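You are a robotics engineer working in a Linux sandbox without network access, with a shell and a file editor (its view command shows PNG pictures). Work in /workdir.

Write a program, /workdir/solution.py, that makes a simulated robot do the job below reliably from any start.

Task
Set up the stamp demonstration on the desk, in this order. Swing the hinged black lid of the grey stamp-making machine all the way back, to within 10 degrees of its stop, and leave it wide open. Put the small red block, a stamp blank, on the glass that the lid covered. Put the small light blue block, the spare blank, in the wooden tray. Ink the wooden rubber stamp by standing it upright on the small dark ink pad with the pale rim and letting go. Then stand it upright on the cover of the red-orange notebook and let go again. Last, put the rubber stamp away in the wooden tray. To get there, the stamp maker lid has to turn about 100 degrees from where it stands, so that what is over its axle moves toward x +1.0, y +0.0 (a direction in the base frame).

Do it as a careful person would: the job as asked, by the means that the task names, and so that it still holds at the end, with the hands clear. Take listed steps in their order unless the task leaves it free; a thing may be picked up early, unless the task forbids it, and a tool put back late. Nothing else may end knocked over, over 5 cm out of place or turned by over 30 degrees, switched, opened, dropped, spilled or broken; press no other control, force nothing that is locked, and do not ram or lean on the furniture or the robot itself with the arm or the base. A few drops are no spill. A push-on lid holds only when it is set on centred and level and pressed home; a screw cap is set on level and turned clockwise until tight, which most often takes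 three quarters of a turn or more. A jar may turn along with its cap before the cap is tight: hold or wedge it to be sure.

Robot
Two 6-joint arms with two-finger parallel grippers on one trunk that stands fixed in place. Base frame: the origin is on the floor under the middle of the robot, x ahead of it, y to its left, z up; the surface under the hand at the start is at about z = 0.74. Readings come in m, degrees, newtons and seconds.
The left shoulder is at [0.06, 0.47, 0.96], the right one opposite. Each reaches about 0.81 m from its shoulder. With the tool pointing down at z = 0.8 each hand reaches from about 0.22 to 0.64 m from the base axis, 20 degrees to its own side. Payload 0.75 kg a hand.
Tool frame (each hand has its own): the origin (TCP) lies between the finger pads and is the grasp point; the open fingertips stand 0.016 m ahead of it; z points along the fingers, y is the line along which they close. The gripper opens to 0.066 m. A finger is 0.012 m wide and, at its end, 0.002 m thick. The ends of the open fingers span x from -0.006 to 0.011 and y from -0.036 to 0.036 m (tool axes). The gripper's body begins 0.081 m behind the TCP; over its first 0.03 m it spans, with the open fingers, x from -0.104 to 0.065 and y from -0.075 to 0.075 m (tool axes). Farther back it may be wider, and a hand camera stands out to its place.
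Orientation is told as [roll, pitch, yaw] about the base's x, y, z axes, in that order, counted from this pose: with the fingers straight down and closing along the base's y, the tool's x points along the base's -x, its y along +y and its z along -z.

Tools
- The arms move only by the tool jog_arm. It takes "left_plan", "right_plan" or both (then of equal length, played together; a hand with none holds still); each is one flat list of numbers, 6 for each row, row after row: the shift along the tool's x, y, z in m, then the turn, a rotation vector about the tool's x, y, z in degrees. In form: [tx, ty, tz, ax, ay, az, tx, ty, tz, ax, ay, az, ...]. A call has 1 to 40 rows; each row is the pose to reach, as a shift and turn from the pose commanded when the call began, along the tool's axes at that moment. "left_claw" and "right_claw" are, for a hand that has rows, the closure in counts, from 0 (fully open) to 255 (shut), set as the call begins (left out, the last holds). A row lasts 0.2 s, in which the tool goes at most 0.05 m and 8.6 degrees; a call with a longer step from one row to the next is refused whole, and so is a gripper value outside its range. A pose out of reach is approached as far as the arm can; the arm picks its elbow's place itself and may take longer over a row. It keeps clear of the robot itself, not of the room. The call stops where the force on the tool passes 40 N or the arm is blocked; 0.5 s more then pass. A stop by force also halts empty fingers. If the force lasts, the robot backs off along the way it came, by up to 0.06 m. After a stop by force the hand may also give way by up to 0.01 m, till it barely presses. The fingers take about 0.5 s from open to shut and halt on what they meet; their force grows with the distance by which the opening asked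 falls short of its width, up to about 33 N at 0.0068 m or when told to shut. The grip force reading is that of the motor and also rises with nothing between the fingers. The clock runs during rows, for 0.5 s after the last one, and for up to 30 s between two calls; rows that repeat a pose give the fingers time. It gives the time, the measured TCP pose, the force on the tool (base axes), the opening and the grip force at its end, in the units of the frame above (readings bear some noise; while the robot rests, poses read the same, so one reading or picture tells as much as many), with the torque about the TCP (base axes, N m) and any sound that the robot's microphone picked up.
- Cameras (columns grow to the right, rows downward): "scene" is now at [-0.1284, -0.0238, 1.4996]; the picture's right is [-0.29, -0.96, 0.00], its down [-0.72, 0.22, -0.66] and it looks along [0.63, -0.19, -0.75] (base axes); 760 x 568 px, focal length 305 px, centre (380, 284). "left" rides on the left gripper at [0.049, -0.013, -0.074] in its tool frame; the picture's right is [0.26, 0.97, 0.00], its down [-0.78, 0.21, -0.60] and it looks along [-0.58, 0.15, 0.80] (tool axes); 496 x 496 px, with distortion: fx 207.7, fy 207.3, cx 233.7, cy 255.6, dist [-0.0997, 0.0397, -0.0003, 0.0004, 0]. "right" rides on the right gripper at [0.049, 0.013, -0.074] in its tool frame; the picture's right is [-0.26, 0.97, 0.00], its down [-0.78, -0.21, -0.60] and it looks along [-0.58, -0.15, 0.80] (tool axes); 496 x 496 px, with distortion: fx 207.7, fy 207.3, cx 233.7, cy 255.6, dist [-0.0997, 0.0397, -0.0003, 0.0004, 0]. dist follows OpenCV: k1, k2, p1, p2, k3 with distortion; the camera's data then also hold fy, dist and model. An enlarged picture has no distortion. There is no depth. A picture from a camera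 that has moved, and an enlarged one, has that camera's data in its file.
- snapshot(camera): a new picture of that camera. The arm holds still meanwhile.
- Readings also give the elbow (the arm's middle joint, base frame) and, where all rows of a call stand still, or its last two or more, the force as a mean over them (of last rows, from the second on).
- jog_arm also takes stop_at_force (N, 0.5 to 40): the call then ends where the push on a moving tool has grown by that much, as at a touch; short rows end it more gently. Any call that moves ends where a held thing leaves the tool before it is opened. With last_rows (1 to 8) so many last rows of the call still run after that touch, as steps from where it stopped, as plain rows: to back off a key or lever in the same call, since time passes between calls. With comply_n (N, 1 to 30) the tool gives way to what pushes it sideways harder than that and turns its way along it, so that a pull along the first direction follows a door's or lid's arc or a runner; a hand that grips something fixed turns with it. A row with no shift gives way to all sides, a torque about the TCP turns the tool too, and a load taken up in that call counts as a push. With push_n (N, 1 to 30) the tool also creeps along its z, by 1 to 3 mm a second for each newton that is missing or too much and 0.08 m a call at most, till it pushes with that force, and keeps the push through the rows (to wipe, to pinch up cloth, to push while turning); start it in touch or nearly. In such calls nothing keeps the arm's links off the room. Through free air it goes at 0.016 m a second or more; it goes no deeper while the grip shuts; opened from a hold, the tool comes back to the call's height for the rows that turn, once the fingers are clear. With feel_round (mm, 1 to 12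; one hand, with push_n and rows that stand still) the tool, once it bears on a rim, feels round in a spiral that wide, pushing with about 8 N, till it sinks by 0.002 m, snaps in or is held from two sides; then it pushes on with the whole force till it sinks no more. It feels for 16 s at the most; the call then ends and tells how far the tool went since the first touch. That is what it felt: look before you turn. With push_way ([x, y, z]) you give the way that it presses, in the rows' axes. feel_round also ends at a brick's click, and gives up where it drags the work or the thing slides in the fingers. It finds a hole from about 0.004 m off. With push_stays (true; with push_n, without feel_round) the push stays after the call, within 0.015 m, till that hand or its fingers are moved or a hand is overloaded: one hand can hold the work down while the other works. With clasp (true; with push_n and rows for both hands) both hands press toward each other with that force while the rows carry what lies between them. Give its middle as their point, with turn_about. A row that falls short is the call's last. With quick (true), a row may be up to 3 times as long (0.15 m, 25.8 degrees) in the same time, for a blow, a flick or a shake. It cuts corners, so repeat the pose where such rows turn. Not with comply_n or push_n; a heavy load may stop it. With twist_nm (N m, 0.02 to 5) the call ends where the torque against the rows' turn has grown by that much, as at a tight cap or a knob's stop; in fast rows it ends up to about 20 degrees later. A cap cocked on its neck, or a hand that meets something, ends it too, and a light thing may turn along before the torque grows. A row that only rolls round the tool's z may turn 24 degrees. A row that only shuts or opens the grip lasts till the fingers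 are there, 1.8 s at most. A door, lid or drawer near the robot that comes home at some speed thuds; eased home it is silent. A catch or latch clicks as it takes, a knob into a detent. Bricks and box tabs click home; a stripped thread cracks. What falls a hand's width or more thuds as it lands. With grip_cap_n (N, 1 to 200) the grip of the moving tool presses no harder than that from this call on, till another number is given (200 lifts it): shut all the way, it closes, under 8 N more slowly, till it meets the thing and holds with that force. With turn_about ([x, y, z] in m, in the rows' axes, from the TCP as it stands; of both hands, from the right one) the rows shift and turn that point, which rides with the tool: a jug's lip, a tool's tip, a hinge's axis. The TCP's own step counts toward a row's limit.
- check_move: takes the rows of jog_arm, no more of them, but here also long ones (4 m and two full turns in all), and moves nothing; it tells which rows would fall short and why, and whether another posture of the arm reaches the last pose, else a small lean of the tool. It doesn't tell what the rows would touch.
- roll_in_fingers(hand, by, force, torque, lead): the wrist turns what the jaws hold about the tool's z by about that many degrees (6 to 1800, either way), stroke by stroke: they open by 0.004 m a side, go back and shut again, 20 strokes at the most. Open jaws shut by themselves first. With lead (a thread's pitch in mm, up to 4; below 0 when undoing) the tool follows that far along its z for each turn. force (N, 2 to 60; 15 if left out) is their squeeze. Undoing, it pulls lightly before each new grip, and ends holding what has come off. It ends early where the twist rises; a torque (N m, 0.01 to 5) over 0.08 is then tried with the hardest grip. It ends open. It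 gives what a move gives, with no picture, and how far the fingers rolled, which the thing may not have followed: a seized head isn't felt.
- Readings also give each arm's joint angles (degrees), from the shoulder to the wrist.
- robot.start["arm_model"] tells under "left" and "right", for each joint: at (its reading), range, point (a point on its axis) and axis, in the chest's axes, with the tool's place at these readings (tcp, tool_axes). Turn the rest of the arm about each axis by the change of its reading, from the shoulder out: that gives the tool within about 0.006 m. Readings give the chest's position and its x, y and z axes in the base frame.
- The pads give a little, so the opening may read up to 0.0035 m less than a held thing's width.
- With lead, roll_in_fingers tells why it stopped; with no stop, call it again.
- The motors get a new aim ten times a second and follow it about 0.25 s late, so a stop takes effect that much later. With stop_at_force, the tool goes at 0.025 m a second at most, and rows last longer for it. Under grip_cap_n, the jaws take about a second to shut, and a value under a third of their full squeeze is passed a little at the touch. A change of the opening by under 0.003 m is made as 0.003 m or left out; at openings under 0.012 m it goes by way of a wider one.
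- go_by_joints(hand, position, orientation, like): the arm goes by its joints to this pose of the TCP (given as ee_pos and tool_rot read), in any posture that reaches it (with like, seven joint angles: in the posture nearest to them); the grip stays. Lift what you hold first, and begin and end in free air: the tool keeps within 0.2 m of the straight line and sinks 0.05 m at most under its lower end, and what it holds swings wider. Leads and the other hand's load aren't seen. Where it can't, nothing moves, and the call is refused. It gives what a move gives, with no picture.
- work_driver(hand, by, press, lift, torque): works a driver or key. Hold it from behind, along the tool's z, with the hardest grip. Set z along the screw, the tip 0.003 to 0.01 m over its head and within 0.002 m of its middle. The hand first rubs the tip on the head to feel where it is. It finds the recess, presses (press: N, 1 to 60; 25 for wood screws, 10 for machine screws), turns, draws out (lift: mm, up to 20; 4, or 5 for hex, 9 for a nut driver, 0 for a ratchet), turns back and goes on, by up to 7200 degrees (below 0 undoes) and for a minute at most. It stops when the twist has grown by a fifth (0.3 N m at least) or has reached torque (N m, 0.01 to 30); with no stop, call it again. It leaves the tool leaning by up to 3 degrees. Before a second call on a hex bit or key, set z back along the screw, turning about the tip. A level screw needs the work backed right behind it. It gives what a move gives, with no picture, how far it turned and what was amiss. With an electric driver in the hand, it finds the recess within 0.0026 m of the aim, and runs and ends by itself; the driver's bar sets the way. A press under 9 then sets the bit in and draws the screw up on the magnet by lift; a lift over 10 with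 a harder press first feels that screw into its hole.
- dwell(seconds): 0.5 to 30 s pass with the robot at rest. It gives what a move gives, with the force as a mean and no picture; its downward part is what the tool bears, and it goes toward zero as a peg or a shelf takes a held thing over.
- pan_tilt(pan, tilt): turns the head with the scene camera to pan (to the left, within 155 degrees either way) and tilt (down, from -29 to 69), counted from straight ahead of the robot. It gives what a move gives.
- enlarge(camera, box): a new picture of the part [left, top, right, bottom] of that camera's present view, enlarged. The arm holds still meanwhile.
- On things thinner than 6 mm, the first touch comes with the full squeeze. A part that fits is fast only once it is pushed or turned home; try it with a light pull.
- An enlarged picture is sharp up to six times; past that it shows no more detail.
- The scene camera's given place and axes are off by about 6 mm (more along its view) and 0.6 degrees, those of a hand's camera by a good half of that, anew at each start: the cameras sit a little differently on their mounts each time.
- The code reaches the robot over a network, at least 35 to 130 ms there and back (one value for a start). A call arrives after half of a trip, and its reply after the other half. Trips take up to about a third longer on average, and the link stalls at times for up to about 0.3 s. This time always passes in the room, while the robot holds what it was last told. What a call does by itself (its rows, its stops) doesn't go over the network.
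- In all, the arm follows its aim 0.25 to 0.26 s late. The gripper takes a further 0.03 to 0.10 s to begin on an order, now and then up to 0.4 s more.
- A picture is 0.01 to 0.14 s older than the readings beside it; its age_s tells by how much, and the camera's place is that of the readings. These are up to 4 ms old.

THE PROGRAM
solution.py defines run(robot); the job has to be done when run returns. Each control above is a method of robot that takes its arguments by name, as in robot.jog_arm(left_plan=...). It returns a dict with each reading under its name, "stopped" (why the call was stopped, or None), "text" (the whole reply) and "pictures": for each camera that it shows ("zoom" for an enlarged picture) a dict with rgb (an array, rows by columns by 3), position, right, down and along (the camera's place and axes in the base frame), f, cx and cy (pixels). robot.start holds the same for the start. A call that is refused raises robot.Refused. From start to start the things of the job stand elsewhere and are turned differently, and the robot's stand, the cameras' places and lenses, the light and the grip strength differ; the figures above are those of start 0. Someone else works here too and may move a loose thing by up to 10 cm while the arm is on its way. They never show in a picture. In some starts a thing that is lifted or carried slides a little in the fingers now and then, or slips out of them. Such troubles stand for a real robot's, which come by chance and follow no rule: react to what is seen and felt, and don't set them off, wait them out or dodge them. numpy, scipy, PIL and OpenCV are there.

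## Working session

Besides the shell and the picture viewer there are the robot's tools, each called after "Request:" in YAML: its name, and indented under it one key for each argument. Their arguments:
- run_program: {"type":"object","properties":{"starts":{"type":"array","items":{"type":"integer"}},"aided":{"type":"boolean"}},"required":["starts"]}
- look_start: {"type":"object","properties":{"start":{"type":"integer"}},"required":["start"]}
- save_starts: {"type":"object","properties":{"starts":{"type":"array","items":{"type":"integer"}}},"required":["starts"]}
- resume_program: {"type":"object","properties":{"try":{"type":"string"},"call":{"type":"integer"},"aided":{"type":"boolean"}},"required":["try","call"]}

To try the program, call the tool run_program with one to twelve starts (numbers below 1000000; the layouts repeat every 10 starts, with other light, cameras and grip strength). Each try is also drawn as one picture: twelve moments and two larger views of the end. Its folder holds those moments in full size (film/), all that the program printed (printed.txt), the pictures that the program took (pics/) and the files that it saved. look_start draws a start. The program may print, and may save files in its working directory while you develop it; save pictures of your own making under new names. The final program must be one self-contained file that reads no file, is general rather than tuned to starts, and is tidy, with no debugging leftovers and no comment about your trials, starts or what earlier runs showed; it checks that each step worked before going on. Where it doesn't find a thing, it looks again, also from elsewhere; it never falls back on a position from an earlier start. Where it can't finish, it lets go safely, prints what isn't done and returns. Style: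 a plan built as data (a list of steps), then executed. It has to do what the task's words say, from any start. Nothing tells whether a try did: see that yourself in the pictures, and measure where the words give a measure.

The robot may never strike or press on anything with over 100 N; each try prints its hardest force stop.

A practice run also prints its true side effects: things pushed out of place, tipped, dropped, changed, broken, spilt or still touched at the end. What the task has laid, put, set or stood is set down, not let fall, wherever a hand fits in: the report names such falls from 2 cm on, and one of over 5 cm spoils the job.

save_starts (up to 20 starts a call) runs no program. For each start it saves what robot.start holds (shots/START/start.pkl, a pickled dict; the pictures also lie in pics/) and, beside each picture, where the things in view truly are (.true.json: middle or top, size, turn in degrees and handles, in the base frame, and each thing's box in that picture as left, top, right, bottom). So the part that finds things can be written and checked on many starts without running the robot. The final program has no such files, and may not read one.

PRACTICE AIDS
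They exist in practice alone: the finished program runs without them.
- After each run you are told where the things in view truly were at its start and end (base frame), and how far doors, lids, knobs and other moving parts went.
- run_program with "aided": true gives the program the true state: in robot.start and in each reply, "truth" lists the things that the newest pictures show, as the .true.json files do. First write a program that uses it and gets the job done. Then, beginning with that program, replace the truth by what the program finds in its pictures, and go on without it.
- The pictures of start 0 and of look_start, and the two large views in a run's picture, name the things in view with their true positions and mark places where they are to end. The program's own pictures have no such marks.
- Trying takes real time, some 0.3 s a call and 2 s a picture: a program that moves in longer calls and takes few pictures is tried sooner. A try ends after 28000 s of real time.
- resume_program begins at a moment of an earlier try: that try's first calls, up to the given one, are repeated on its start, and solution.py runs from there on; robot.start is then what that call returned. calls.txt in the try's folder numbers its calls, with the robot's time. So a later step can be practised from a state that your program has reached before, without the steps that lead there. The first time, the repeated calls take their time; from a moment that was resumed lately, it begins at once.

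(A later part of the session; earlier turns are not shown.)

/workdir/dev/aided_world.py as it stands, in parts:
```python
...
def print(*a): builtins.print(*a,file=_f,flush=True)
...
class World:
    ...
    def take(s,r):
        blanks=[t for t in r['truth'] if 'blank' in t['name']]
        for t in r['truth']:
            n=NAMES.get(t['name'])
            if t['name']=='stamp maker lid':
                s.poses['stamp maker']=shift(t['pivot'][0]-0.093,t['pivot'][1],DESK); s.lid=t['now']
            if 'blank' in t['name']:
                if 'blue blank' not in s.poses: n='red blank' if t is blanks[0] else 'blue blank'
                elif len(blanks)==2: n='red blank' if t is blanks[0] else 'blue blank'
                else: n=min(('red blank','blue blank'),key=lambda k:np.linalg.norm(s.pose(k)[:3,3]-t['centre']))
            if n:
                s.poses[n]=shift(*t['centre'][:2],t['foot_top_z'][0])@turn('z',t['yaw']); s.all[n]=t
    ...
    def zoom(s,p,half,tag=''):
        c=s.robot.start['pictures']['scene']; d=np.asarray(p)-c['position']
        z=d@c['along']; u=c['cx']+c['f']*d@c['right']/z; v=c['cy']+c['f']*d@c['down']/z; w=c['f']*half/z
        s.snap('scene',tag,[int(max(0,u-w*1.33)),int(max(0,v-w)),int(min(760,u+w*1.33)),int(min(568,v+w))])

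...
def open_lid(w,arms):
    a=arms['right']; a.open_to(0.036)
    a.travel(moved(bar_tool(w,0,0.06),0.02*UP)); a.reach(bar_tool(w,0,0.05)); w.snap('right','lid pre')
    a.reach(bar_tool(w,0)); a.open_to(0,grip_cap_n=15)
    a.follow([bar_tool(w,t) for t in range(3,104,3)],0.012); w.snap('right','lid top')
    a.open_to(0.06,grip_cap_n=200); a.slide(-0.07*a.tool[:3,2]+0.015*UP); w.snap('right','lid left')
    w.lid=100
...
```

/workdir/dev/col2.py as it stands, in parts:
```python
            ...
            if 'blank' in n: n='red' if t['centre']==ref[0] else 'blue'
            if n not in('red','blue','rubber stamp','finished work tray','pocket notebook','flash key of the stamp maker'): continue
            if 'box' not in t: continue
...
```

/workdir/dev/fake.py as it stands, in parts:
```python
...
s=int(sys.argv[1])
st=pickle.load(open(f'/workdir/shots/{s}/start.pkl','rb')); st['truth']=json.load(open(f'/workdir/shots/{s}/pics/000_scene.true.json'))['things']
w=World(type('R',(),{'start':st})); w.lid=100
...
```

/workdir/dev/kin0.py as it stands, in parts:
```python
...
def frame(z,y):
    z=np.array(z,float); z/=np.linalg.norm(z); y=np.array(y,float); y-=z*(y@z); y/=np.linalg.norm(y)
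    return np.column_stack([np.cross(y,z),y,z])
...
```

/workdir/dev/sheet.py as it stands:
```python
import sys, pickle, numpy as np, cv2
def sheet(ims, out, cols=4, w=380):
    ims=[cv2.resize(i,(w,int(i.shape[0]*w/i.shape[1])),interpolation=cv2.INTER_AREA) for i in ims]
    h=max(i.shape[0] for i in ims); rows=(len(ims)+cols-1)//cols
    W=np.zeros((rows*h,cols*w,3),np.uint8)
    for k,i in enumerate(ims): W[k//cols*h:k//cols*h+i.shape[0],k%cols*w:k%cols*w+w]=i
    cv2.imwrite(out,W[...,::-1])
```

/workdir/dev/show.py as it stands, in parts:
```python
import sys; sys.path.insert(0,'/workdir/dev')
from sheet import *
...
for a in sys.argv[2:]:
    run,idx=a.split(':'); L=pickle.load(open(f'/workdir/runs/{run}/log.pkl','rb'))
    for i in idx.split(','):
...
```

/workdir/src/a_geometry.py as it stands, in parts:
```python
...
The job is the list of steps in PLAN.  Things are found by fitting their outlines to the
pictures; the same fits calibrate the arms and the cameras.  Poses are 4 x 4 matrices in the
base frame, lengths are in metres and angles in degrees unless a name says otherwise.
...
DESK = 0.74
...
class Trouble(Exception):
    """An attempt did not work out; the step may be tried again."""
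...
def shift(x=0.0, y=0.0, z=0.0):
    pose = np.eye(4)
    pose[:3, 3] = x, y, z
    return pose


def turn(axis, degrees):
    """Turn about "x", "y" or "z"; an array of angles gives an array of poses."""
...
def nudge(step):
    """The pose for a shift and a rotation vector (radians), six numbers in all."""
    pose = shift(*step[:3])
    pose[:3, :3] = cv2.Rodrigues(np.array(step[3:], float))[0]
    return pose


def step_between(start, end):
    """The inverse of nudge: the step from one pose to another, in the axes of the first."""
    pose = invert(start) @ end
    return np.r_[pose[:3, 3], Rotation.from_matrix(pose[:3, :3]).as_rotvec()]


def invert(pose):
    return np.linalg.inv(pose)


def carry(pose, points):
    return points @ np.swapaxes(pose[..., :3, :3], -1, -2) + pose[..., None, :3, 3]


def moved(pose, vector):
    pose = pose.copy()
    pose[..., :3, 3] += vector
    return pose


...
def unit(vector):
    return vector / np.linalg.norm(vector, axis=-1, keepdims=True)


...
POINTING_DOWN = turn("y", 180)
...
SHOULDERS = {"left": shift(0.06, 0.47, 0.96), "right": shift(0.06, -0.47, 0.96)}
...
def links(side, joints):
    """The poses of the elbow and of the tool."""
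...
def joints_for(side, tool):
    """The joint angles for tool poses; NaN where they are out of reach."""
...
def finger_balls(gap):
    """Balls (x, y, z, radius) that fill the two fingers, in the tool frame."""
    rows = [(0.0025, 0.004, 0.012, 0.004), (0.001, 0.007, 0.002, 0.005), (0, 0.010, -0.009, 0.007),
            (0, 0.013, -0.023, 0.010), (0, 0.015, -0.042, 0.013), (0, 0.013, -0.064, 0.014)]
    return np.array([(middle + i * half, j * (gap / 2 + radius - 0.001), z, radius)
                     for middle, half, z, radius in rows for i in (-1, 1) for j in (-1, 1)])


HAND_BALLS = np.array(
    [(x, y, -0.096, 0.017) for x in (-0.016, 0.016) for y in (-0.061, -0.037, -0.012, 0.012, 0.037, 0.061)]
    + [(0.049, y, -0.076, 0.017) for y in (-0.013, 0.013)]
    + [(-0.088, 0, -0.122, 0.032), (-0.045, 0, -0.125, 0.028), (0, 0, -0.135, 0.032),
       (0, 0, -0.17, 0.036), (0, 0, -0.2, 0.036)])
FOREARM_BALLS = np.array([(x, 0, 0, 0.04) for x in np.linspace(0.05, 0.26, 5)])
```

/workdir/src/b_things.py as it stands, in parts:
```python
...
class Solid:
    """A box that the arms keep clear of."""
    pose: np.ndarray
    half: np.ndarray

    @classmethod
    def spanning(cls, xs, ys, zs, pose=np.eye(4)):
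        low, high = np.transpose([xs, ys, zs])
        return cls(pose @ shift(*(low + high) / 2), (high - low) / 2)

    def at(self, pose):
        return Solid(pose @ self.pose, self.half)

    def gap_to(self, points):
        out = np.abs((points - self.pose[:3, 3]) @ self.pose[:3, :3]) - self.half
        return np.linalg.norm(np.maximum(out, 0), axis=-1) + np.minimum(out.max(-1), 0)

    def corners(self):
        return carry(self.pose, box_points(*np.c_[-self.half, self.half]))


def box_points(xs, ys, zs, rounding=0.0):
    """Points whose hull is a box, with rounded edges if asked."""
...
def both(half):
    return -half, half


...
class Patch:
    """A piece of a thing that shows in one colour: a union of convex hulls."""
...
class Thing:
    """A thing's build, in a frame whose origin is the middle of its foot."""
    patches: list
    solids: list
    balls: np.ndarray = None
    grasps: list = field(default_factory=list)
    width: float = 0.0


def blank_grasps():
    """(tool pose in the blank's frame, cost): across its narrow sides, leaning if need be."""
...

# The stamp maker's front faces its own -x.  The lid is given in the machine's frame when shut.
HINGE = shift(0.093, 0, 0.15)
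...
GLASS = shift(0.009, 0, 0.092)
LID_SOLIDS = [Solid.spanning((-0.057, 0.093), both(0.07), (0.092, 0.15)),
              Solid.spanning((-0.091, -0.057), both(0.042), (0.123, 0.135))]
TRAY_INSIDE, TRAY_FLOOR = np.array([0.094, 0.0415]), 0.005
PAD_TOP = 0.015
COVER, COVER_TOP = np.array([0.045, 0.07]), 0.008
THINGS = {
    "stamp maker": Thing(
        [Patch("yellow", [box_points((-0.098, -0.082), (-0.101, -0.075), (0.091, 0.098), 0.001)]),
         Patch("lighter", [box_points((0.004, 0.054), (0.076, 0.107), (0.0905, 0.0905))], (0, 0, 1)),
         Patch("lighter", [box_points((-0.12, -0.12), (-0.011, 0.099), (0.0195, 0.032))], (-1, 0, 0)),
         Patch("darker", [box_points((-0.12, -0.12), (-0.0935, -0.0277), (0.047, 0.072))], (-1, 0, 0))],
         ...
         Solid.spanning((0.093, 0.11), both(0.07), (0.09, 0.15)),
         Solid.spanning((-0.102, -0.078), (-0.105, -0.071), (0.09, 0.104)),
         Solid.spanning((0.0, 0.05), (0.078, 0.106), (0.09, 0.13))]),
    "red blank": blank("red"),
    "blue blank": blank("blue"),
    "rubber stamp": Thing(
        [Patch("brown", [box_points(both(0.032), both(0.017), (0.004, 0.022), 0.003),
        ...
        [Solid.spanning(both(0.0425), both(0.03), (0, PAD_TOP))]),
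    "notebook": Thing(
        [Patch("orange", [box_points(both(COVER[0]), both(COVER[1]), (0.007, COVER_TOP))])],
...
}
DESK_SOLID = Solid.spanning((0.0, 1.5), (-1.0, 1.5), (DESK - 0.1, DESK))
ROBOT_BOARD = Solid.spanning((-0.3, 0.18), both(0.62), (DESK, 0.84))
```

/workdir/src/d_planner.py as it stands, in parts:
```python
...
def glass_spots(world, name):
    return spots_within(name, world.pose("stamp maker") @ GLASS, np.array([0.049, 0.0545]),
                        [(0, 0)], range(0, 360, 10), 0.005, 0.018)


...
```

View /workdir/tmp/a.png

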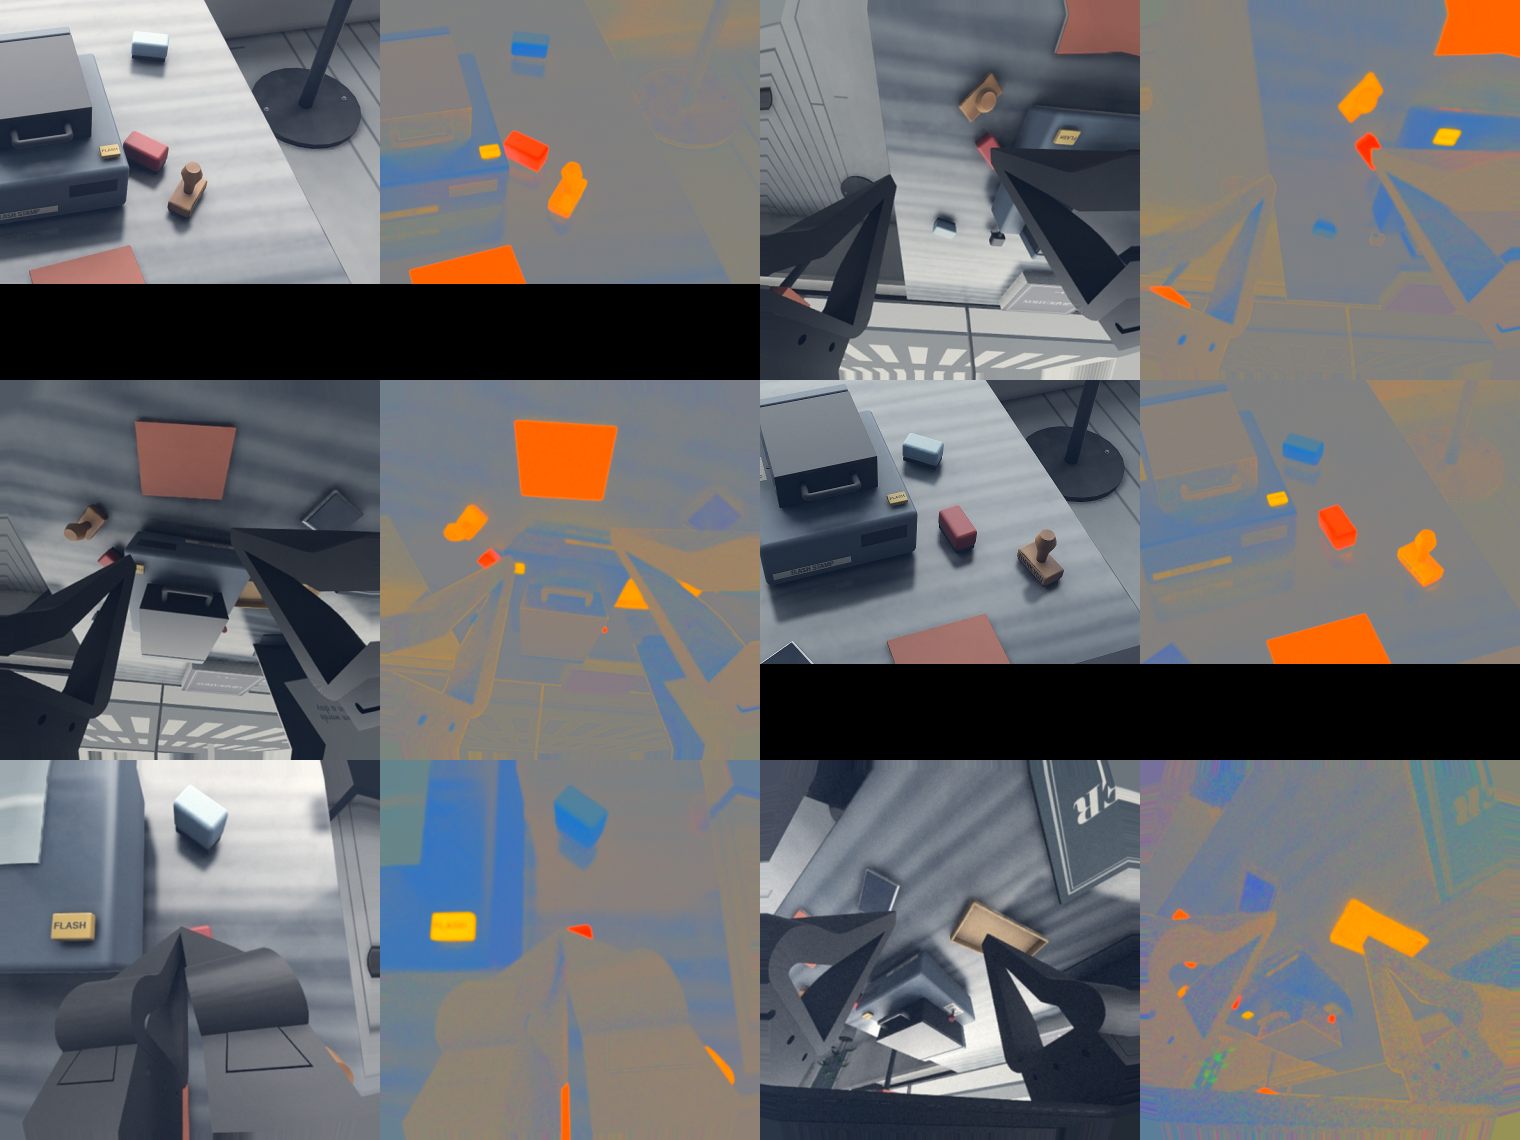

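```bash
cd /workdir/src && cat > c_vision.py <<'EOF'


# ----------------------------------------------------------------------------- seeing

# colour: (hue, its leeway, the chroma below which it counts as faint)
HUES = {"red": (25, 6, 12), "orange": (37, 5, 12), "brown": (50, 5, 10), "tan": (58, 6, 10),
        "yellow": (68, 6, 10), "blue": (-132, 14, 5)}


class View:
    """A picture without distortion, its colours measured against the picture's own greys."""

    def __init__(self, picture):
        self.read_pose = shift(*picture["position"])
        axes = np.column_stack([picture["right"], picture["down"], picture["along"]])
        self.read_pose[:3, :3] = Rotation.from_matrix(axes).as_matrix()
        self.focal, self.centre = picture["f"], np.array([picture["cx"], picture["cy"]], float)
        rgb = picture["rgb"].astype(np.float32)
        self.valid = np.ones(rgb.shape[:2], np.float32)
        if "dist" in picture:
            rgb = self.straighten(rgb, picture)
        self.valid = cv2.erode(self.valid, np.ones((7, 7)), borderValue=0)
        red, green, blue = cv2.split(cv2.GaussianBlur(rgb, (0, 0), 0.7))
        self.light = (red + green + blue) / 3
        self.tint = self.against_grey(red - green + 1j * ((red + green) / 2 - blue))
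        self.tones = {}

    def straighten(self, rgb, picture, border=25):
        lens = np.array([[self.focal, 0, picture["cx"]], [0, picture["fy"], picture["cy"]], [0, 0, 1]])
        self.centre = self.centre + border
        plain = np.array([[self.focal, 0, self.centre[0]], [0, self.focal, self.centre[1]], [0, 0, 1]])
        size = (rgb.shape[1] + 2 * border, rgb.shape[0] + 2 * border)
        maps = cv2.initUndistortRectifyMap(lens, np.array(picture["dist"]), None, plain, size, cv2.CV_32FC1)
        self.valid = cv2.remap(self.valid, *maps, cv2.INTER_NEAREST)
        return cv2.remap(rgb, *maps, cv2.INTER_CUBIC, borderMode=cv2.BORDER_REPLICATE)

    def against_grey(self, tint):
        """Take off the colour cast, which changes with brightness."""
        light, sample = self.light[::4, ::4].ravel() / 255, tint[::4, ::4].ravel()
        grey = np.abs(sample + 3 + 8j) < 30
        for leeway in (15, 9, 6):
            curve = np.polyfit(light[grey], sample[grey], 2)
            grey = np.abs(sample - np.polyval(curve, light)) < leeway
        return tint - np.polyval(curve, np.clip(self.light / 255, *np.percentile(light[grey], (1, 99))))

    def tone(self, colour):
        """An image that is higher inside a patch of that colour than around it."""
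        if colour not in self.tones:
            if colour in HUES:
                hue, leeway, _ = HUES[colour]
                tint = self.tint * np.exp(-1j * np.radians(hue))
                off = np.maximum(np.abs(tint.imag) - 1, 0) / np.maximum(tint.real, 1e-3)
                tone = np.maximum(tint.real, 0) / (1 + np.minimum(off / np.radians(leeway), 99) ** 4)
            else:
                tone = self.light if colour == "lighter" else -self.light
            self.tones[colour] = tone.astype(np.float32)
        return self.tones[colour]

    def contrast(self, colour, inner, outer):
        """How clearly tones inside and outside make an edge of that colour, from 0 to 1."""
        faint, clear = (HUES[colour][2], 0.55) if colour in HUES else (20, 0.13)
        return np.clip((inner - outer) / (np.abs(inner) + np.abs(outer) + faint) / clear, 0, 1)

    def pixels(self, points):
        """Where points of the camera's frame show."""
        return self.centre + self.focal * points[..., :2] / np.maximum(points[..., 2:], 1e-3)

    def shows(self, pixels):
        return read_at(self.valid, pixels) > 0.5


def read_at(image, pixels):
    spots = np.clip(pixels, -9, 9999).astype(np.float32).reshape(-1, pixels.shape[-2], 2)
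    return cv2.remap(image, spots, None, cv2.INTER_LINEAR).reshape(pixels.shape[:-1])


@dataclass
class Screen:
    """What may hide a thing from a camera: boxes, and balls for the arms (base frame)."""
    camera: np.ndarray
    solids: list
    balls: np.ndarray

    def hides(self, points):
        """Which of these points of the camera's frame lie behind something."""
        eye, rays = self.camera[:3, 3], points @ self.camera[:3, :3].T
        length = np.linalg.norm(rays, axis=1)
        rays = rays / length[:, None]
        centres = self.balls[:, :3] - eye
        along = rays @ centres.T
        miss = (centres**2).sum(1) - along**2 - self.balls[:, 3] ** 2
        hidden = ((miss < 0) & (along > 0) & (along < length[:, None] + 0.004)).any(1)
        for solid in self.solids:
            axes = solid.pose[:3, :3]
            start, way = (eye - solid.pose[:3, 3]) @ axes, rays @ axes + 1e-12
            cuts = (np.array([-1, 1])[:, None, None] * (solid.half - 0.001) - start) / way
            enter, leave = cuts.min(0).max(1), cuts.max(0).min(1)
            hidden |= (enter < leave) & (enter > 0) & (enter < length - 0.003)
        return hidden


def hull_edge(view, pose, hull, count):
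    """Points evenly along the outline of a hull, and the outline's outward normals."""
    flat = view.pixels(carry(pose, hull))
    ring = cv2.convexHull(flat.astype(np.float32), returnPoints=False)[:, 0]
    sides = flat[np.roll(ring, -1)] - flat[ring]
    lengths = np.linalg.norm(sides, axis=1) + 1e-9
    normals = sides[:, ::-1] * (1, -1) / lengths[:, None]
    ends = np.cumsum(lengths)
    count = int(np.clip(ends[-1] / 3, 1, count))
    marks = (np.arange(count) + 0.5) * ends[-1] / count
    side = np.searchsorted(ends, marks)
    rest = ((ends[side] - marks) / lengths[side])[:, None]
    points = hull[ring][side] * rest + hull[np.roll(ring, -1)][side] * (1 - rest)
    return points, normals[side], (normals, (normals * flat[ring]).sum(1))


@dataclass
class Outline:
    """The part of a thing's outline that a camera should see; points are in the thing's frame."""
    points: np.ndarray
    normals: np.ndarray
    colours: np.ndarray
    share: float

    @classmethod
    def of(cls, view, pose, patches, screen, count=70):
        """The outline of the patches at a pose in the camera's frame."""
        points, normals, colours, total = [np.zeros((0, 3))], [np.zeros((0, 2))], [], 1
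        for patch in patches:
            seen = carry(pose, patch.hulls[0])
            if seen[:, 2].min() < 0.015:
                total += count
                continue
            if patch.facing is not None and unit(seen.mean(0)) @ pose[:3, :3] @ patch.facing > -0.2:
                continue
            edges = [hull_edge(view, pose, hull, count) for hull in patch.hulls]
            for own, (spots, outward, _) in enumerate(edges):
                seen = carry(pose, spots)
                flat = view.pixels(seen)
                keep = np.ones(len(spots), bool)
                for other, (_, _, (sides, levels)) in enumerate(edges):
                    if other != own:
                        keep &= (flat @ sides.T - levels).max(1) > 1.5
                total += keep.sum()
                keep &= view.shows(flat) & ~screen.hides(seen)
                points.append(spots[keep])
                normals.append(outward[keep])
                colours += [patch.colour] * keep.sum()
        return cls(np.vstack(points), np.vstack(normals), np.array(colours), len(colours) / total)

    def usable(self):
        return len(self.points) >= 14 and self.share >= 0.2

    def best_shift(self, view, pixels, radius):
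        """(score, shift in pixels) at which the outline lies best on the picture's edges."""
        stride = max(1.0, radius / 12)
        steps = np.arange(-12, 13)[np.abs(np.arange(-12, 13)) * stride <= radius + 0.5] * stride
        shifts = np.stack(np.meshgrid(steps, steps), -1).reshape(-1, 1, 2)
        score = np.zeros(len(shifts))
        for colour in set(self.colours):
            own = self.colours == colour
            spots, across = pixels[own] + shifts, self.normals[own] * (1.2 + 0.6 * stride)
            tone = view.tone(colour)
            edge = view.contrast(colour, read_at(tone, spots - across), read_at(tone, spots + across))
            score += (edge * view.shows(spots)).sum(1) / len(pixels)
        best = np.argmax(score * (1 - 0.1 * (shifts[:, 0] ** 2).sum(1) / radius**2))
        return score[best], shifts[best, 0]

    def edges(self, view, pixels, radius):
        """For each point, the nearest good edge along its normal: (pixel, clearness)."""
        marks = np.arange(-2 * int(radius) - 6, 2 * int(radius) + 7) / 2
        spots = pixels[:, None] + marks[:, None] * self.normals[:, None]
        found, clear = np.zeros(len(pixels)), np.zeros(len(pixels))
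        for colour in set(self.colours):
            own = self.colours == colour
            tone = read_at(view.tone(colour), spots[own])
            slope = tone[:, 2:-6] + tone[:, 3:-5] - tone[:, 5:-3] - tone[:, 6:-2]
            before, at, after = slope[:, :-2], slope[:, 1:-1], slope[:, 2:]
            edge = view.contrast(colour, tone[:, :-10], tone[:, 10:]) * (at >= before) * (at >= after)
            edge *= (at > 0.3 * (tone[:, :-10] - tone[:, 10:])) * view.shows(spots[own][:, 5:-5])
            pick = np.arange(own.sum()), (edge * np.exp(-0.7 * (marks[5:-5] / radius) ** 2)).argmax(1)
            bend = np.minimum(before[pick] - 2 * at[pick] + after[pick], -1e-6)
            found[own] = marks[5:-5][pick[1]] + 0.25 * np.clip((before - after)[pick] / bend, -1, 1)
            clear[own] = edge[pick]
        return pixels + found[:, None] * self.normals, clear


def pixel_slopes(view, pose, points):
    """How the pixels of points move with a nudge of the pose: n x 2 x 6."""
    seen = carry(pose, points)
    by_point = np.concatenate([np.tile(np.eye(2), (len(seen), 1, 1)), -seen[:, :2, None] / seen[:, 2:, None]], 2)
    by_point = view.focal / seen[:, 2:, None] * by_point @ pose[:3, :3]
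    return np.concatenate([by_point, np.cross(points[:, None], by_point)], 2)


@dataclass
class Fit:
    """A thing's pose in a picture, as a step from the expected one."""
    step: np.ndarray
    spread: np.ndarray
    support: float
    share: float
    surprise: float


def fit_outline(view, pose, spread, patches, screen):
    """Fit the patches to the picture, from an expected pose (camera frame) and its covariance."""
    outline = Outline.of(view, pose, patches, screen)
    if not outline.usable():
        return None
    slopes = pixel_slopes(view, pose, outline.points)
    doubt = np.sqrt(np.einsum("nij,jk,nik->n", slopes, spread, slopes).mean())
    pixels = view.pixels(carry(pose, outline.points))
    _, offset = outline.best_shift(view, pixels, np.clip(2.5 * doubt, 3, 45))
    pixel = max(1.0, 0.0007 * view.focal / np.linalg.norm(pose[:3, 3]))

    # The seventh unknown is how far blur moves all edges outward, in pixels.
    prior = np.diag(np.full(7, 1 / 0.35**2))
    prior[:6, :6] = np.linalg.inv(spread)
    step = np.zeros(7)
    for radius in np.clip(doubt * np.array([1.0, 0.7, 0.4, 0.2, 0, 0]), 2.5 * pixel, 14 * pixel):
        found, clear = outline.edges(view, pixels + offset, radius)
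        weight = (clear > 0.3) * clear * min(1, 16 / len(clear)) / (0.6 * pixel) ** 2
        miss = ((found - pixels - offset) * outline.normals).sum(1)
        for _ in range(3):
            trust = weight / (1 + (miss / (0.45 * radius)) ** 2) ** 2
            now = pose @ nudge(step[:6])
            slopes = np.einsum("ni,nij->nj", outline.normals, pixel_slopes(view, now, outline.points))
            slopes = np.c_[slopes, np.ones(len(slopes))]
            miss = ((found - view.pixels(carry(now, outline.points))) * outline.normals).sum(1) - step[6]
            sureness = prior + slopes.T @ (slopes * trust[:, None])
            change = np.linalg.solve(sureness, slopes.T @ (trust * miss) - prior @ step)
            step, miss = step + change, miss - slopes @ change
        support = np.mean((clear > 0.3) * np.exp(-0.5 * (miss / (1.2 * pixel)) ** 4))
        now = pose @ nudge(step[:6])
        outline, offset = Outline.of(view, now, patches, screen), 0
        if not outline.usable():
            return None
        pixels = view.pixels(carry(now, outline.points))
    return Fit(step[:6], np.linalg.inv(sureness)[:6, :6], support, outline.share, step @ prior @ step)


def blobs(view, camera, colour, size, height):
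    """Places on a level plane where the picture has a spot of that colour and size, the best first."""
    cell = 0.004
    xs, ys = np.meshgrid(np.arange(0.12, 1.0, cell), np.arange(-0.68, 0.6, cell))
    places = np.stack([xs, ys, np.full_like(xs, height)], -1)
    pixels = view.pixels(carry(invert(camera), places))
    shown = view.shows(pixels).astype(np.float32)
    tone = read_at(view.tone(colour), pixels)
    near, wide = (cv2.GaussianBlur(tone * shown, (0, 0), size * k / cell)
                  / (cv2.GaussianBlur(shown, (0, 0), size * k / cell) + 1e-6) for k in (0.3, 0.8))
    merit = (near - wide) / (HUES[colour][2] if colour in HUES else 0.2 * np.abs(wide) + 1e-6) * shown
    peaks = (merit > 0.25) & (merit == cv2.dilate(merit, np.ones((9, 9))))
    return places[peaks][np.argsort(-merit[peaks])]
EOF
cat > c_world.py <<'EOF'


# ----------------------------------------------------------------------------- what is known

def variances(shifts, turns):
    """A covariance for a nudge, from its spread in metres and in degrees."""
    return np.diag(np.r_[np.broadcast_to(shifts, 3), np.radians(np.broadcast_to(turns, 3))] ** 2)


HEAD_ERROR = variances((0.004, 0.004, 0.007), 0.5)
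MOUNT_ERROR = variances(0.0025, 0.35)
JOINT_ERROR = np.diag(np.radians([1.5, 1.5, 1.5, 3.5, 2.0, 2.0]) ** 2)
HAND_PLAY = variances(0.002, 0.5)
IN_FINGERS = variances((0.004, 0.0015, 0.004), (4, 8, 4))


def on_surface(pose, shifts, degrees):
    """The covariance of a thing that rests on a level surface, in its own axes."""
    axes = np.kron(np.eye(2), pose[:3, :3])
    return axes.T @ variances((shifts, shifts, 0.0004), (0.3, 0.3, degrees)) @ axes


class World:
    """The things' poses and the errors of arms and cameras, kept in one Kalman filter.

    Each entry of the state has six numbers: joint offsets (radians) or a nudge of a pose.
    A held thing's pose is kept in the frame of the tool that holds it.
    """

    def __init__(self, robot):
        self.robot, self.readings = robot, robot.start
        errors = {"scene": HEAD_ERROR}
        for side in SHOULDERS:
            errors.update({side: MOUNT_ERROR, f"{side} joints": JOINT_ERROR, f"{side} play": HAND_PLAY})
        self.slot = {key: slice(6 * i, 6 * i + 6) for i, key in enumerate([*errors, *THINGS])}
        self.state = np.zeros(6 * len(self.slot))
        self.spread = np.zeros((len(self.state), len(self.state)))
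        for key, error in errors.items():
            self.forget(key, error)
        self.poses, self.holder, self.lid = {}, {}, 0.0
        self.last_look = {side: self.read_tool(side) for side in SHOULDERS}
        self.mounts = {side: invert(self.read_tool(side)) @ View(robot.start["pictures"][side]).read_pose
                       for side in SHOULDERS}

    def forget(self, key, spread):
        slot = self.slot[key]
        self.spread[slot, :] = self.spread[:, slot] = self.state[slot] = 0
        self.spread[slot, slot] = spread

    def loosen(self, key, spread):
        self.spread[self.slot[key], self.slot[key]] += spread

    # the arms

    def read_tool(self, side):
        pose = shift(*self.readings[f"{side}_ee_pos"])
        pose[:3, :3] = Rotation.from_euler("xyz", self.readings[f"{side}_tool_rot"], degrees=True).as_matrix()
        return pose @ POINTING_DOWN

    def true_tool(self, side, reading, state):
        joints = joints_for(side, reading) + np.degrees(state[self.slot[f"{side} joints"]])
        return links(side, joints)[1] @ nudge(state[self.slot[f"{side} play"]])

    def tool(self, side):
        return self.true_tool(side, self.read_tool(side), self.state)

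    def reading_for(self, side, tool):
        """What the arm reads when its tool truly has that pose."""
        joints = joints_for(side, tool @ invert(nudge(self.state[self.slot[f"{side} play"]])))
        if np.isnan(joints).any():
            raise Trouble(f"out of the {side} arm's reach")
        return links(side, joints - np.degrees(self.state[self.slot[f"{side} joints"]]))[1]

    def arm_balls(self, side):
        tool = self.tool(side)
        fingers = finger_balls(self.readings[f"{side}_finger_gap"])
        fingers = np.vstack([fingers, fingers * (0, 1, 1, 1)]) + (0, 0, 0, 0.002)
        elbow = links(side, joints_for(side, tool))[0]
        return [np.c_[carry(pose, balls[:, :3]), balls[:, 3]]
                for pose, balls in ((tool, fingers), (tool, HAND_BALLS), (elbow, FOREARM_BALLS))]

    # the things

    def pose(self, name):
        return self.tool(self.holder[name]) @ self.poses[name] if name in self.holder else self.poses[name]

    def held_by(self, side):
        return next((name for name, holder in self.holder.items() if holder == side), None)

    def lid_pose(self, angle):
        return self.poses["stamp maker"] @ HINGE @ turn("y", angle) @ invert(HINGE)

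    def solids(self, *but):
        solids = [solid.at(self.pose(name)) for name in self.poses if name not in but
                  for solid in THINGS[name].solids]
        if "stamp maker" in self.poses:
            solids += [solid.at(self.lid_pose(self.lid)) for solid in LID_SOLIDS]
        return solids

    def obstacles(self, name, pose):
        """The solids around a thing at that pose, and those that lie no higher than its foot."""
        foot = THINGS[name].solids[0].at(pose).corners()[:, 2].min()
        around, below = [], []
        for solid in [DESK_SOLID, ROBOT_BOARD] + self.solids(name):
            (below if solid.corners()[:, 2].max() < foot + 0.004 else around).append(solid)
        return around, below

    def surfaces(self, name):
        """(pose, half size) of the level tops that the thing may rest on, the highest first."""
        tops = [(self.poses[other] @ pose, half) for other, pose, half in TOPS
                if other in self.poses and THINGS[name].grasps]
        return tops + [(shift(z=DESK), np.array([np.inf, np.inf]))]

    def patches(self, name):
        if name != "stamp maker":
            return THINGS[name].patches
        return THINGS[name].patches + (SHUT_LID_PATCHES if self.lid == 0 else [GLASS_PATCH])

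    # looking

    def camera_pose(self, camera, view, state):
        error = nudge(state[self.slot[camera]])
        if camera == "scene":
            return view.read_pose @ error
        mount = self.mounts[camera]
        return self.true_tool(camera, view.read_pose @ invert(mount), state) @ mount @ error

    def screen(self, camera, view, name):
        own = () if name == "stamp maker" else (name,)
        solids = [solid for solid in [ROBOT_BOARD] + self.solids(*own) if solid.opaque]
        balls = [part for side in SHOULDERS for part in self.arm_balls(side)[:1 if side == camera else 3]]
        return Screen(self.camera_pose(camera, view, self.state), solids, np.vstack(balls))

    def expect(self, camera, view, name, pose):
        """The thing's pose in the camera's frame, and how that changes with the state."""
        def seen(state):
            own = pose @ nudge(state[self.slot[name]])
            if self.holder.get(name) == camera:
                return invert(self.mounts[camera] @ nudge(state[self.slot[camera]])) @ own
            if name in self.holder:
                own = self.true_tool(self.holder[name], self.read_tool(self.holder[name]), state) @ own
            return invert(self.camera_pose(camera, view, state)) @ own

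        expected, slopes = seen(self.state), np.zeros((6, len(self.state)))
        for key, slot in self.slot.items():
            if key == name or key.split()[0] in (camera, self.holder.get(name)):
                for i in range(slot.start, slot.stop):
                    state = self.state.copy()
                    state[i] += 1e-5
                    slopes[:, i] = step_between(expected, seen(state)) / 1e-5
        return expected, slopes

    def learn(self, slopes, expected_spread, fit):
        gain = self.spread @ slopes.T @ np.linalg.inv(expected_spread)
        self.state += gain @ fit.step
        self.spread -= gain @ (expected_spread - fit.spread) @ gain.T
        for name in self.poses:
            self.poses[name] = self.poses[name] @ nudge(self.state[self.slot[name]])
            self.state[self.slot[name]] = 0

    def track(self, camera, view, name):
        """Refine a thing's pose.  True if it is there, False if it is not, None if that does not show."""
        screen, patches = self.screen(camera, view, name), self.patches(name)
        if not Outline.of(view, invert(screen.camera) @ self.pose(name), patches, screen).usable():
            return None
        expected, slopes = self.expect(camera, view, name, self.poses[name])
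        spread = slopes @ self.spread @ slopes.T + variances(0.0004, 0.3)
        fit = fit_outline(view, expected, spread, patches, screen)
        self.note(camera, view, name, expected, fit)  # DEV
        if fit is None:
            return None
        if fit.support > 0.55 and fit.surprise < 30:
            self.learn(slopes, spread, fit)
            return True
        return False if fit.share > 0.4 else None

    def guesses(self, camera, view, name, near, within):
        """Poses at which the picture may show the thing, the likeliest first."""
        thing, screen = THINGS[name], self.screen(camera, view, name)
        eye, to_camera = screen.camera[:3, 3], invert(screen.camera)
        mark = np.vstack(thing.patches[0].hulls)
        size, middle = np.ptp(mark, axis=0)[:2].mean(), (mark.min(0) + mark.max(0)) / 2
        guesses, places = [], 0
        for blob in blobs(view, screen.camera, thing.patches[0].colour, size, DESK + middle[2]):
            for top, half in self.surfaces(name):
                spot = eye + (blob - eye) * (top[2, 3] + middle[2] - eye[2]) / (blob - eye)[2]
                if (np.abs(carry(invert(top), spot[None])[0, :2]) < half).all():
                    break
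            hidden = screen.hides(carry(to_camera, (spot + 0.01 * unit(eye - spot))[None]))[0]
            if hidden or near is not None and np.linalg.norm((spot - near)[:2]) > within:
                continue
            for rest, angle in itertools.product(thing.rests, range(0, thing.symmetry, 12)):
                pose = shift(z=top[2, 3]) @ turn("z", angle) @ rest
                ray = spot - eye
                centre = carry(pose, middle[None])[0]
                pose = moved(pose, eye + ray * (centre[2] - eye[2]) / ray[2] - centre)
                outline = Outline.of(view, to_camera @ pose, self.patches(name), screen, 24)
                if outline.usable():
                    pixels = view.pixels(carry(to_camera @ pose, outline.points))
                    radius = 0.3 * size * view.focal / np.linalg.norm(ray)
                    score, offset = outline.best_shift(view, pixels, radius)
                    aside = screen.camera[:3, :2] @ offset / view.focal * (ray @ screen.camera[:3, 2])
                    aside -= (ray + aside) * aside[2] / (ray + aside)[2]
                    guesses.append((score * outline.share ** 0.3, moved(pose, aside)))
            places += 1
            if places == 6:
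                break
        return [pose for score, pose in sorted(guesses, key=lambda guess: -guess[0]) if score > 0.25]

    def search(self, camera, view, name, near=None, within=0.16):
        """Look for a thing all over the picture, or near a point; True if it was found."""
        screen, slot, best = self.screen(camera, view, name), self.slot[name], None
        for pose in self.guesses(camera, view, name, near, within)[:6]:
            expected, slopes = self.expect(camera, view, name, pose)
            loose, others = on_surface(pose, 0.02, 10), slopes.copy()
            others[:, slot] = 0
            spread = others @ self.spread @ others.T + loose + variances(0.0004, 0.3)
            fit = fit_outline(view, expected, spread, self.patches(name), screen)
            if fit and fit.support > 0.68 and fit.share > 0.45 and fit.surprise < 20:
                merit = fit.support + 0.2 * fit.share - 0.01 * fit.surprise
                if best is None or merit > best[0]:
                    best = merit, pose, loose, slopes, spread, fit, expected
        self.note(camera, view, name + " (search)", best and best[6], best and best[5])  # DEV
        if best is None:
            return False
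        _, self.poses[name], loose, slopes, spread, fit, _ = best
        self.forget(name, loose)
        self.learn(slopes, spread, fit)
        return True

    def observe(self, camera, view, wanted=()):
        """Bring all that the picture shows up to date; gives what track gave for each thing."""
        if camera in SHOULDERS:
            self.allow_play(camera)
        found = {}
        for name in THINGS:
            if name in self.holder:
                self.loosen(name, IN_FINGERS)
            elif name in self.poses and name != "stamp maker":
                self.loosen(name, on_surface(self.poses[name], 0.0005, 0.5))
        for name in sorted(self.poses, key=SURE_FIRST.index):
            found[name] = self.track(camera, view, name)
        for name in SURE_FIRST:
            if name in self.holder or found.get(name):
                continue
            if name not in self.poses:
                found[name] = self.search(camera, view, name) or None
            elif name in wanted or found[name] is False and name != "stamp maker":
                found[name] = self.search(camera, view, name, self.poses[name][:3, 3]) or found[name]
        return found

    def allow_play(self, side):
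        """The farther an arm has gone since its last look, the less its play is known."""
        step = step_between(self.last_look[side], self.read_tool(side))
        self.last_look[side] = self.read_tool(side)
        kept = np.exp(-0.05 - np.linalg.norm(step[:3]) / 0.15 - np.linalg.norm(step[3:]) / 0.7)
        slot = self.slot[f"{side} play"]
        self.state[slot] *= kept
        self.spread[slot, :] *= kept
        self.spread[:, slot] *= kept
        self.loosen(f"{side} play", (1 - kept**2) * HAND_PLAY)

    def note(self, camera, view, name, expected, fit):  # DEV
        if not hasattr(self, "notes"): self.notes = []  # DEV
        self.notes.append((name, expected, fit, self.screen(camera, view, name.split(" (")[0])))  # DEV
EOF
python3 - <<'EOF'
p='b_things.py'; s=open(p).read()
s=s.replace('''    """A box that the arms keep clear of."""
    pose: np.ndarray
    half: np.ndarray

    @classmethod
    def spanning(cls, xs, ys, zs, pose=np.eye(4)):
        low, high = np.transpose([xs, ys, zs])
        return cls(pose @ shift(*(low + high) / 2), (high - low) / 2)

    def at(self, pose):
        return Solid(pose @ self.pose, self.half)
''','''    """A box that the arms keep clear of; one that is not opaque is just a margin."""
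    pose: np.ndarray
    half: np.ndarray
    opaque: bool = True

    @classmethod
    def spanning(cls, xs, ys, zs, opaque=True):
        low, high = np.transpose([xs, ys, zs])
        return cls(shift(*(low + high) / 2), (high - low) / 2, opaque)

    def at(self, pose):
        return Solid(pose @ self.pose, self.half, self.opaque)
''')
s=s.replace('''    width: float = 0.0
''','''    width: float = 0.0
    symmetry: int = 180
    rests: tuple = (np.eye(4),)
''')
s=s.replace('''LID_SOLIDS = [Solid.spanning((-0.057, 0.093), both(0.07), (0.092, 0.15)),
              Solid.spanning((-0.091, -0.057), both(0.042), (0.123, 0.135))]
''','''LID_SOLIDS = [Solid.spanning((-0.057, 0.093), both(0.07), (0.143, 0.15)),
              Solid.spanning((-0.057, -0.052), both(0.07), (0.092, 0.15)),
              Solid.spanning((-0.057, 0.093), (-0.07, -0.065), (0.092, 0.15)),
              Solid.spanning((-0.057, 0.093), (0.065, 0.07), (0.092, 0.15)),
              Solid.spanning((-0.091, -0.057), both(0.042), (0.123, 0.135), opaque=False)]
SHUT_LID_PATCHES = [Patch("darker", [box_points((-0.057, -0.057), both(0.07), (0.092, 0.15))], (-1, 0, 0))]
GLASS_HALF = np.array([0.049, 0.0545])
GLASS_PATCH = Patch("lighter", [carry(GLASS, box_points(*map(both, GLASS_HALF), (0, 0)))], (0, 0, 1))
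''')
s=s.replace('''(-0.105, -0.071), (0.09, 0.104)),''','''(-0.105, -0.071), (0.09, 0.104), opaque=False),''')
s=s.replace('''(0.078, 0.106), (0.09, 0.13))]),''','''(0.078, 0.106), (0.09, 0.13), opaque=False)],
        symmetry=360),''')
s=s.replace('''DESK_SOLID =''','''SURE_FIRST = ["notebook", "tray", "stamp maker", "red blank", "rubber stamp", "blue blank", "ink pad"]
TOPS = [("stamp maker", GLASS, GLASS_HALF),
        ("stamp maker", shift(z=0.09), np.array([0.12, 0.11])),
        ("ink pad", shift(z=PAD_TOP), np.array([0.0425, 0.03])),
        ("notebook", shift(z=COVER_TOP), COVER),
        ("tray", shift(z=TRAY_FLOOR), TRAY_INSIDE)]
DESK_SOLID =''')
open(p,'w').write(s)
p='d_planner.py'; s=open(p).read()
s=s.replace("np.array([0.049, 0.0545])","GLASS_HALF")
open(p,'w').write(s)
EOF
cat > ../dev/replay.py <<'EOF'
import sys,pickle,json,time; sys.path.insert(0,'/workdir/dev')
from sheet import sheet
exec(''.join(open('/workdir/src/'+f).read() for f in ('a_geometry.py','b_things.py','c_vision.py','c_world.py')))
np.set_printoptions(linewidth=200,suppress=True)
def start_of(run):
    from PIL import Image
    s=int(run.split('start')[1]); d=f'/workdir/runs/{run}/pics/'
    return pickle.load(open(f'/workdir/shots/{s}/start.pkl','rb')),s
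def truths(s):
    T=json.load(open(f'/workdir/shots/{s%10}/pics/000_scene.true.json'))['things']; out={}
    N={'finished work tray':'tray','rubber stamp':'rubber stamp','ink pad':'ink pad','pocket notebook':'notebook'}
    for t in T:
        n=N.get(t['name'])
        if 'blank' in t['name']: n='blue blank' if 'red blank' in out else 'red blank'
        if t['name']=='stamp maker lid': out['stamp maker']=shift(t['pivot'][0]-0.093,t['pivot'][1],DESK)
        if n: out[n]=shift(*t['centre'][:2],DESK)@turn('z',t['yaw'])
    return out
def draw(w,v,pic,tag):
    im=np.clip(View(pic).straighten(pic['rgb'].astype('f4'),pic),0,255).astype('u1') if False else None
    if 'dist' in pic:
        u=View(pic); u.centre=u.centre-25; u.valid=np.ones((496,496),'f4'); im=np.clip(u.straighten(pic['rgb'].astype('f4'),pic),0,255).astype('u1')
    else: im=pic['rgb'].copy()
    for name,exp,fit,screen in w.notes:
        if fit is None: continue
        P=exp@nudge(fit.step); o=Outline.of(v,P,w.patches(name.split(' (')[0]),screen)
        col=(0,255,0) if fit.support>0.55 and fit.surprise<30 else (255,0,255)
        for q in v.pixels(carry(P,o.points)): cv2.circle(im,(int(q[0]+.5),int(q[1]+.5)),1,col,-1)
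    cv2.putText(im,tag,(5,im.shape[0]-10),0,0.6,(255,255,0),2)
    return im
def err(A,B):
    y=np.degrees(np.arctan2(A[1,0],A[0,0])-np.arctan2(B[1,0],B[0,0]))
    return np.round(np.r_[(A[:3,3]-B[:3,3])*1000,(y+90)%180-90],1)
if __name__=='__main__':
  ims=[]
  for run in sys.argv[2:]:
    st,s=start_of(run); w=World(type('R',(),{'start':st})); T=truths(s); print('=====',run)
    L=pickle.load(open(f'/workdir/runs/{run}/log.pkl','rb'))
    for i,l in enumerate(L):
        if 'lifted' in l['tag'] or 'shut' in l['tag']: break
        if 'lid top' in l['tag']: w.lid=97
        if 'lid left' in l['tag']: w.lid=l['lid']
        w.readings=l['read']; v=View(l['pic']); w.notes=[]; t0=time.time()
        f=w.observe(l['cam'],v)
        print(i,l['cam'][0],l['tag'][:14],'%.1fs'%(time.time()-t0),' '.join(f"{n[:4]}{'*' if '(' in n else ''}:"+('-' if x is None else f'{x.support:.2f}/{x.share:.1f}/{x.surprise:.0f}') for n,e,x,_ in w.notes))
        if l['cam']!='scene': print('      joints',np.round(np.degrees(w.state[w.slot[l['cam']+' joints']]),1),'play',np.round(w.state[w.slot[l['cam']+' play']]*np.r_[[1000]*3,[57.3]*3],1),'mount',np.round(w.state[w.slot[l['cam']]]*np.r_[[1000]*3,[57.3]*3],1))
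        if str(i) in sys.argv[1].split(','): ims.append(draw(w,v,l['pic'],f"{s} {i} {l['tag']}"))
    print({n[:4]:err(w.poses[n],T[n]).tolist() for n in w.poses})
  if ims: sheet(ims,'/workdir/tmp/a.png',3,520)
EOF
cd /workdir; python3 dev/replay.py 0,1,3,4,6,9 005_start0
```

```text
===== 005_start0
0 s survey 0.8s note*:- tray*:- stam*:0.88/0.9/1 red *:0.96/1.0/0 rubb*:0.98/1.0/1 blue*:0.98/1.0/0 ink *:-
1 s survey 0.3s stam:0.86/0.9/1 note*:- tray*:0.83/1.0/1 ink *:0.99/1.0/2
2 r survey 0.1s stam:- red :1.00/1.0/1 rubb:0.82/1.0/0 blue:0.86/1.0/1 note*:-
      joints [ 0.3 -0.3  0.5 -2.5 -0.6  0.4] play [ 0.4  0.1  0.2  0.1 -0.1  0. ] mount [-0.1 -0.6 -0.1 -0.  -0.  -0. ]
3 r survey 0.2s stam:- red :0.91/1.0/1 rubb:0.99/0.4/1 ink :1.00/1.0/2 note*:1.00/0.8/2
      joints [ 0.9 -0.2  0.2 -2.7 -0.7  1. ] play [ 0.6  1.1 -0.8 -0.1  0.   0. ] mount [-0.4 -1.  -0.6  0.  -0.1 -0. ]
4 l survey 0.1s tray:0.81/0.7/2 stam:0.89/0.9/3 ink :1.00/0.6/0
      joints [-0.7 -0.7 -0.2 -0.  -0.3 -0. ] play [ 0.2 -0.2 -0.1 -0.1 -0.1 -0. ] mount [-0.2 -0.2 -0.3 -0.   0.   0. ]
5 l survey 0.1s note:1.00/0.6/1 stam:0.92/0.7/0 red :0.95/0.7/0 rubb:0.97/1.0/0 ink :0.97/1.0/1
      joints [-0.7 -0.6 -0.3  0.1 -0.5  0. ] play [-0.   0.3  0.3 -0.2  0.  -0. ] mount [-0.2 -0.4 -0.4  0.   0.   0. ]
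6 r lid pre 0.0s stam:-
      joints [ 0.7 -0.3  0.2 -2.6 -0.7  1. ] play [ 0.  0. -0. -0.  0.  0.] mount [-0.4 -0.9 -0.5  0.  -0.1 -0. ]
7 r lid top 0.0s tray:0.40/0.2/1
      joints [ 0.7 -0.3  0.2 -2.6 -0.7  1. ] play [ 0.  0. -0. -0.  0.  0.] mount [-0.4 -0.9 -0.5  0.  -0.1 -0. ]
8 r lid left 0.0s 
      joints [ 0.7 -0.3  0.2 -2.6 -0.7  1. ] play [ 0.  0. -0. -0.  0.  0.] mount [-0.4 -0.9 -0.5  0.  -0.1 -0. ]
9 r red blank hove 0.1s note:0.99/0.3/2 stam:0.92/0.4/2 red :1.00/1.0/1 blue:0.67/1.0/1
      joints [ 1.2 -0.5  0.5 -3.  -1.2  1.6] play [-0.1 -0.6 -0.1  0.3  0.2  0.1] mount [-2.  -0.4 -0.1  0.2 -0.2 -0.1]
10 r red blank near 0.0s red :0.99/0.7/1 blue:0.30/0.3/0
      joints [ 1.3 -0.4  0.4 -3.  -1.2  1.6] play [-0.4 -0.7  0.6  0.2  0.1  0. ] mount [-2.1 -0.3  0.1  0.2 -0.2 -0. ]
11 r red blank at 0.0s red :0.98/0.7/2 blue:0.55/0.4/2
      joints [ 1.3 -0.3  0.4 -3.  -1.2  1.6] play [-0.9 -0.9  0.1  0.1  0.1  0.1] mount [-2.1 -0.1 -0.1  0.2 -0.2 -0. ]
{'stam': [-1.0, 0.5, 0.1, 0.3], 'red ': [-1.0, -1.7, 1.1, 0.4], 'rubb': [-0.3, -1.5, -0.1, 0.3], 'blue': [0.7, -0.4, 0.1, -0.0], 'tray': [-1.2, -0.8, -0.2, -0.0], 'ink ': [-1.7, -1.3, -0.4, 0.4], 'note': [-0.9, -2.4, -0.0, 0.4]}
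```

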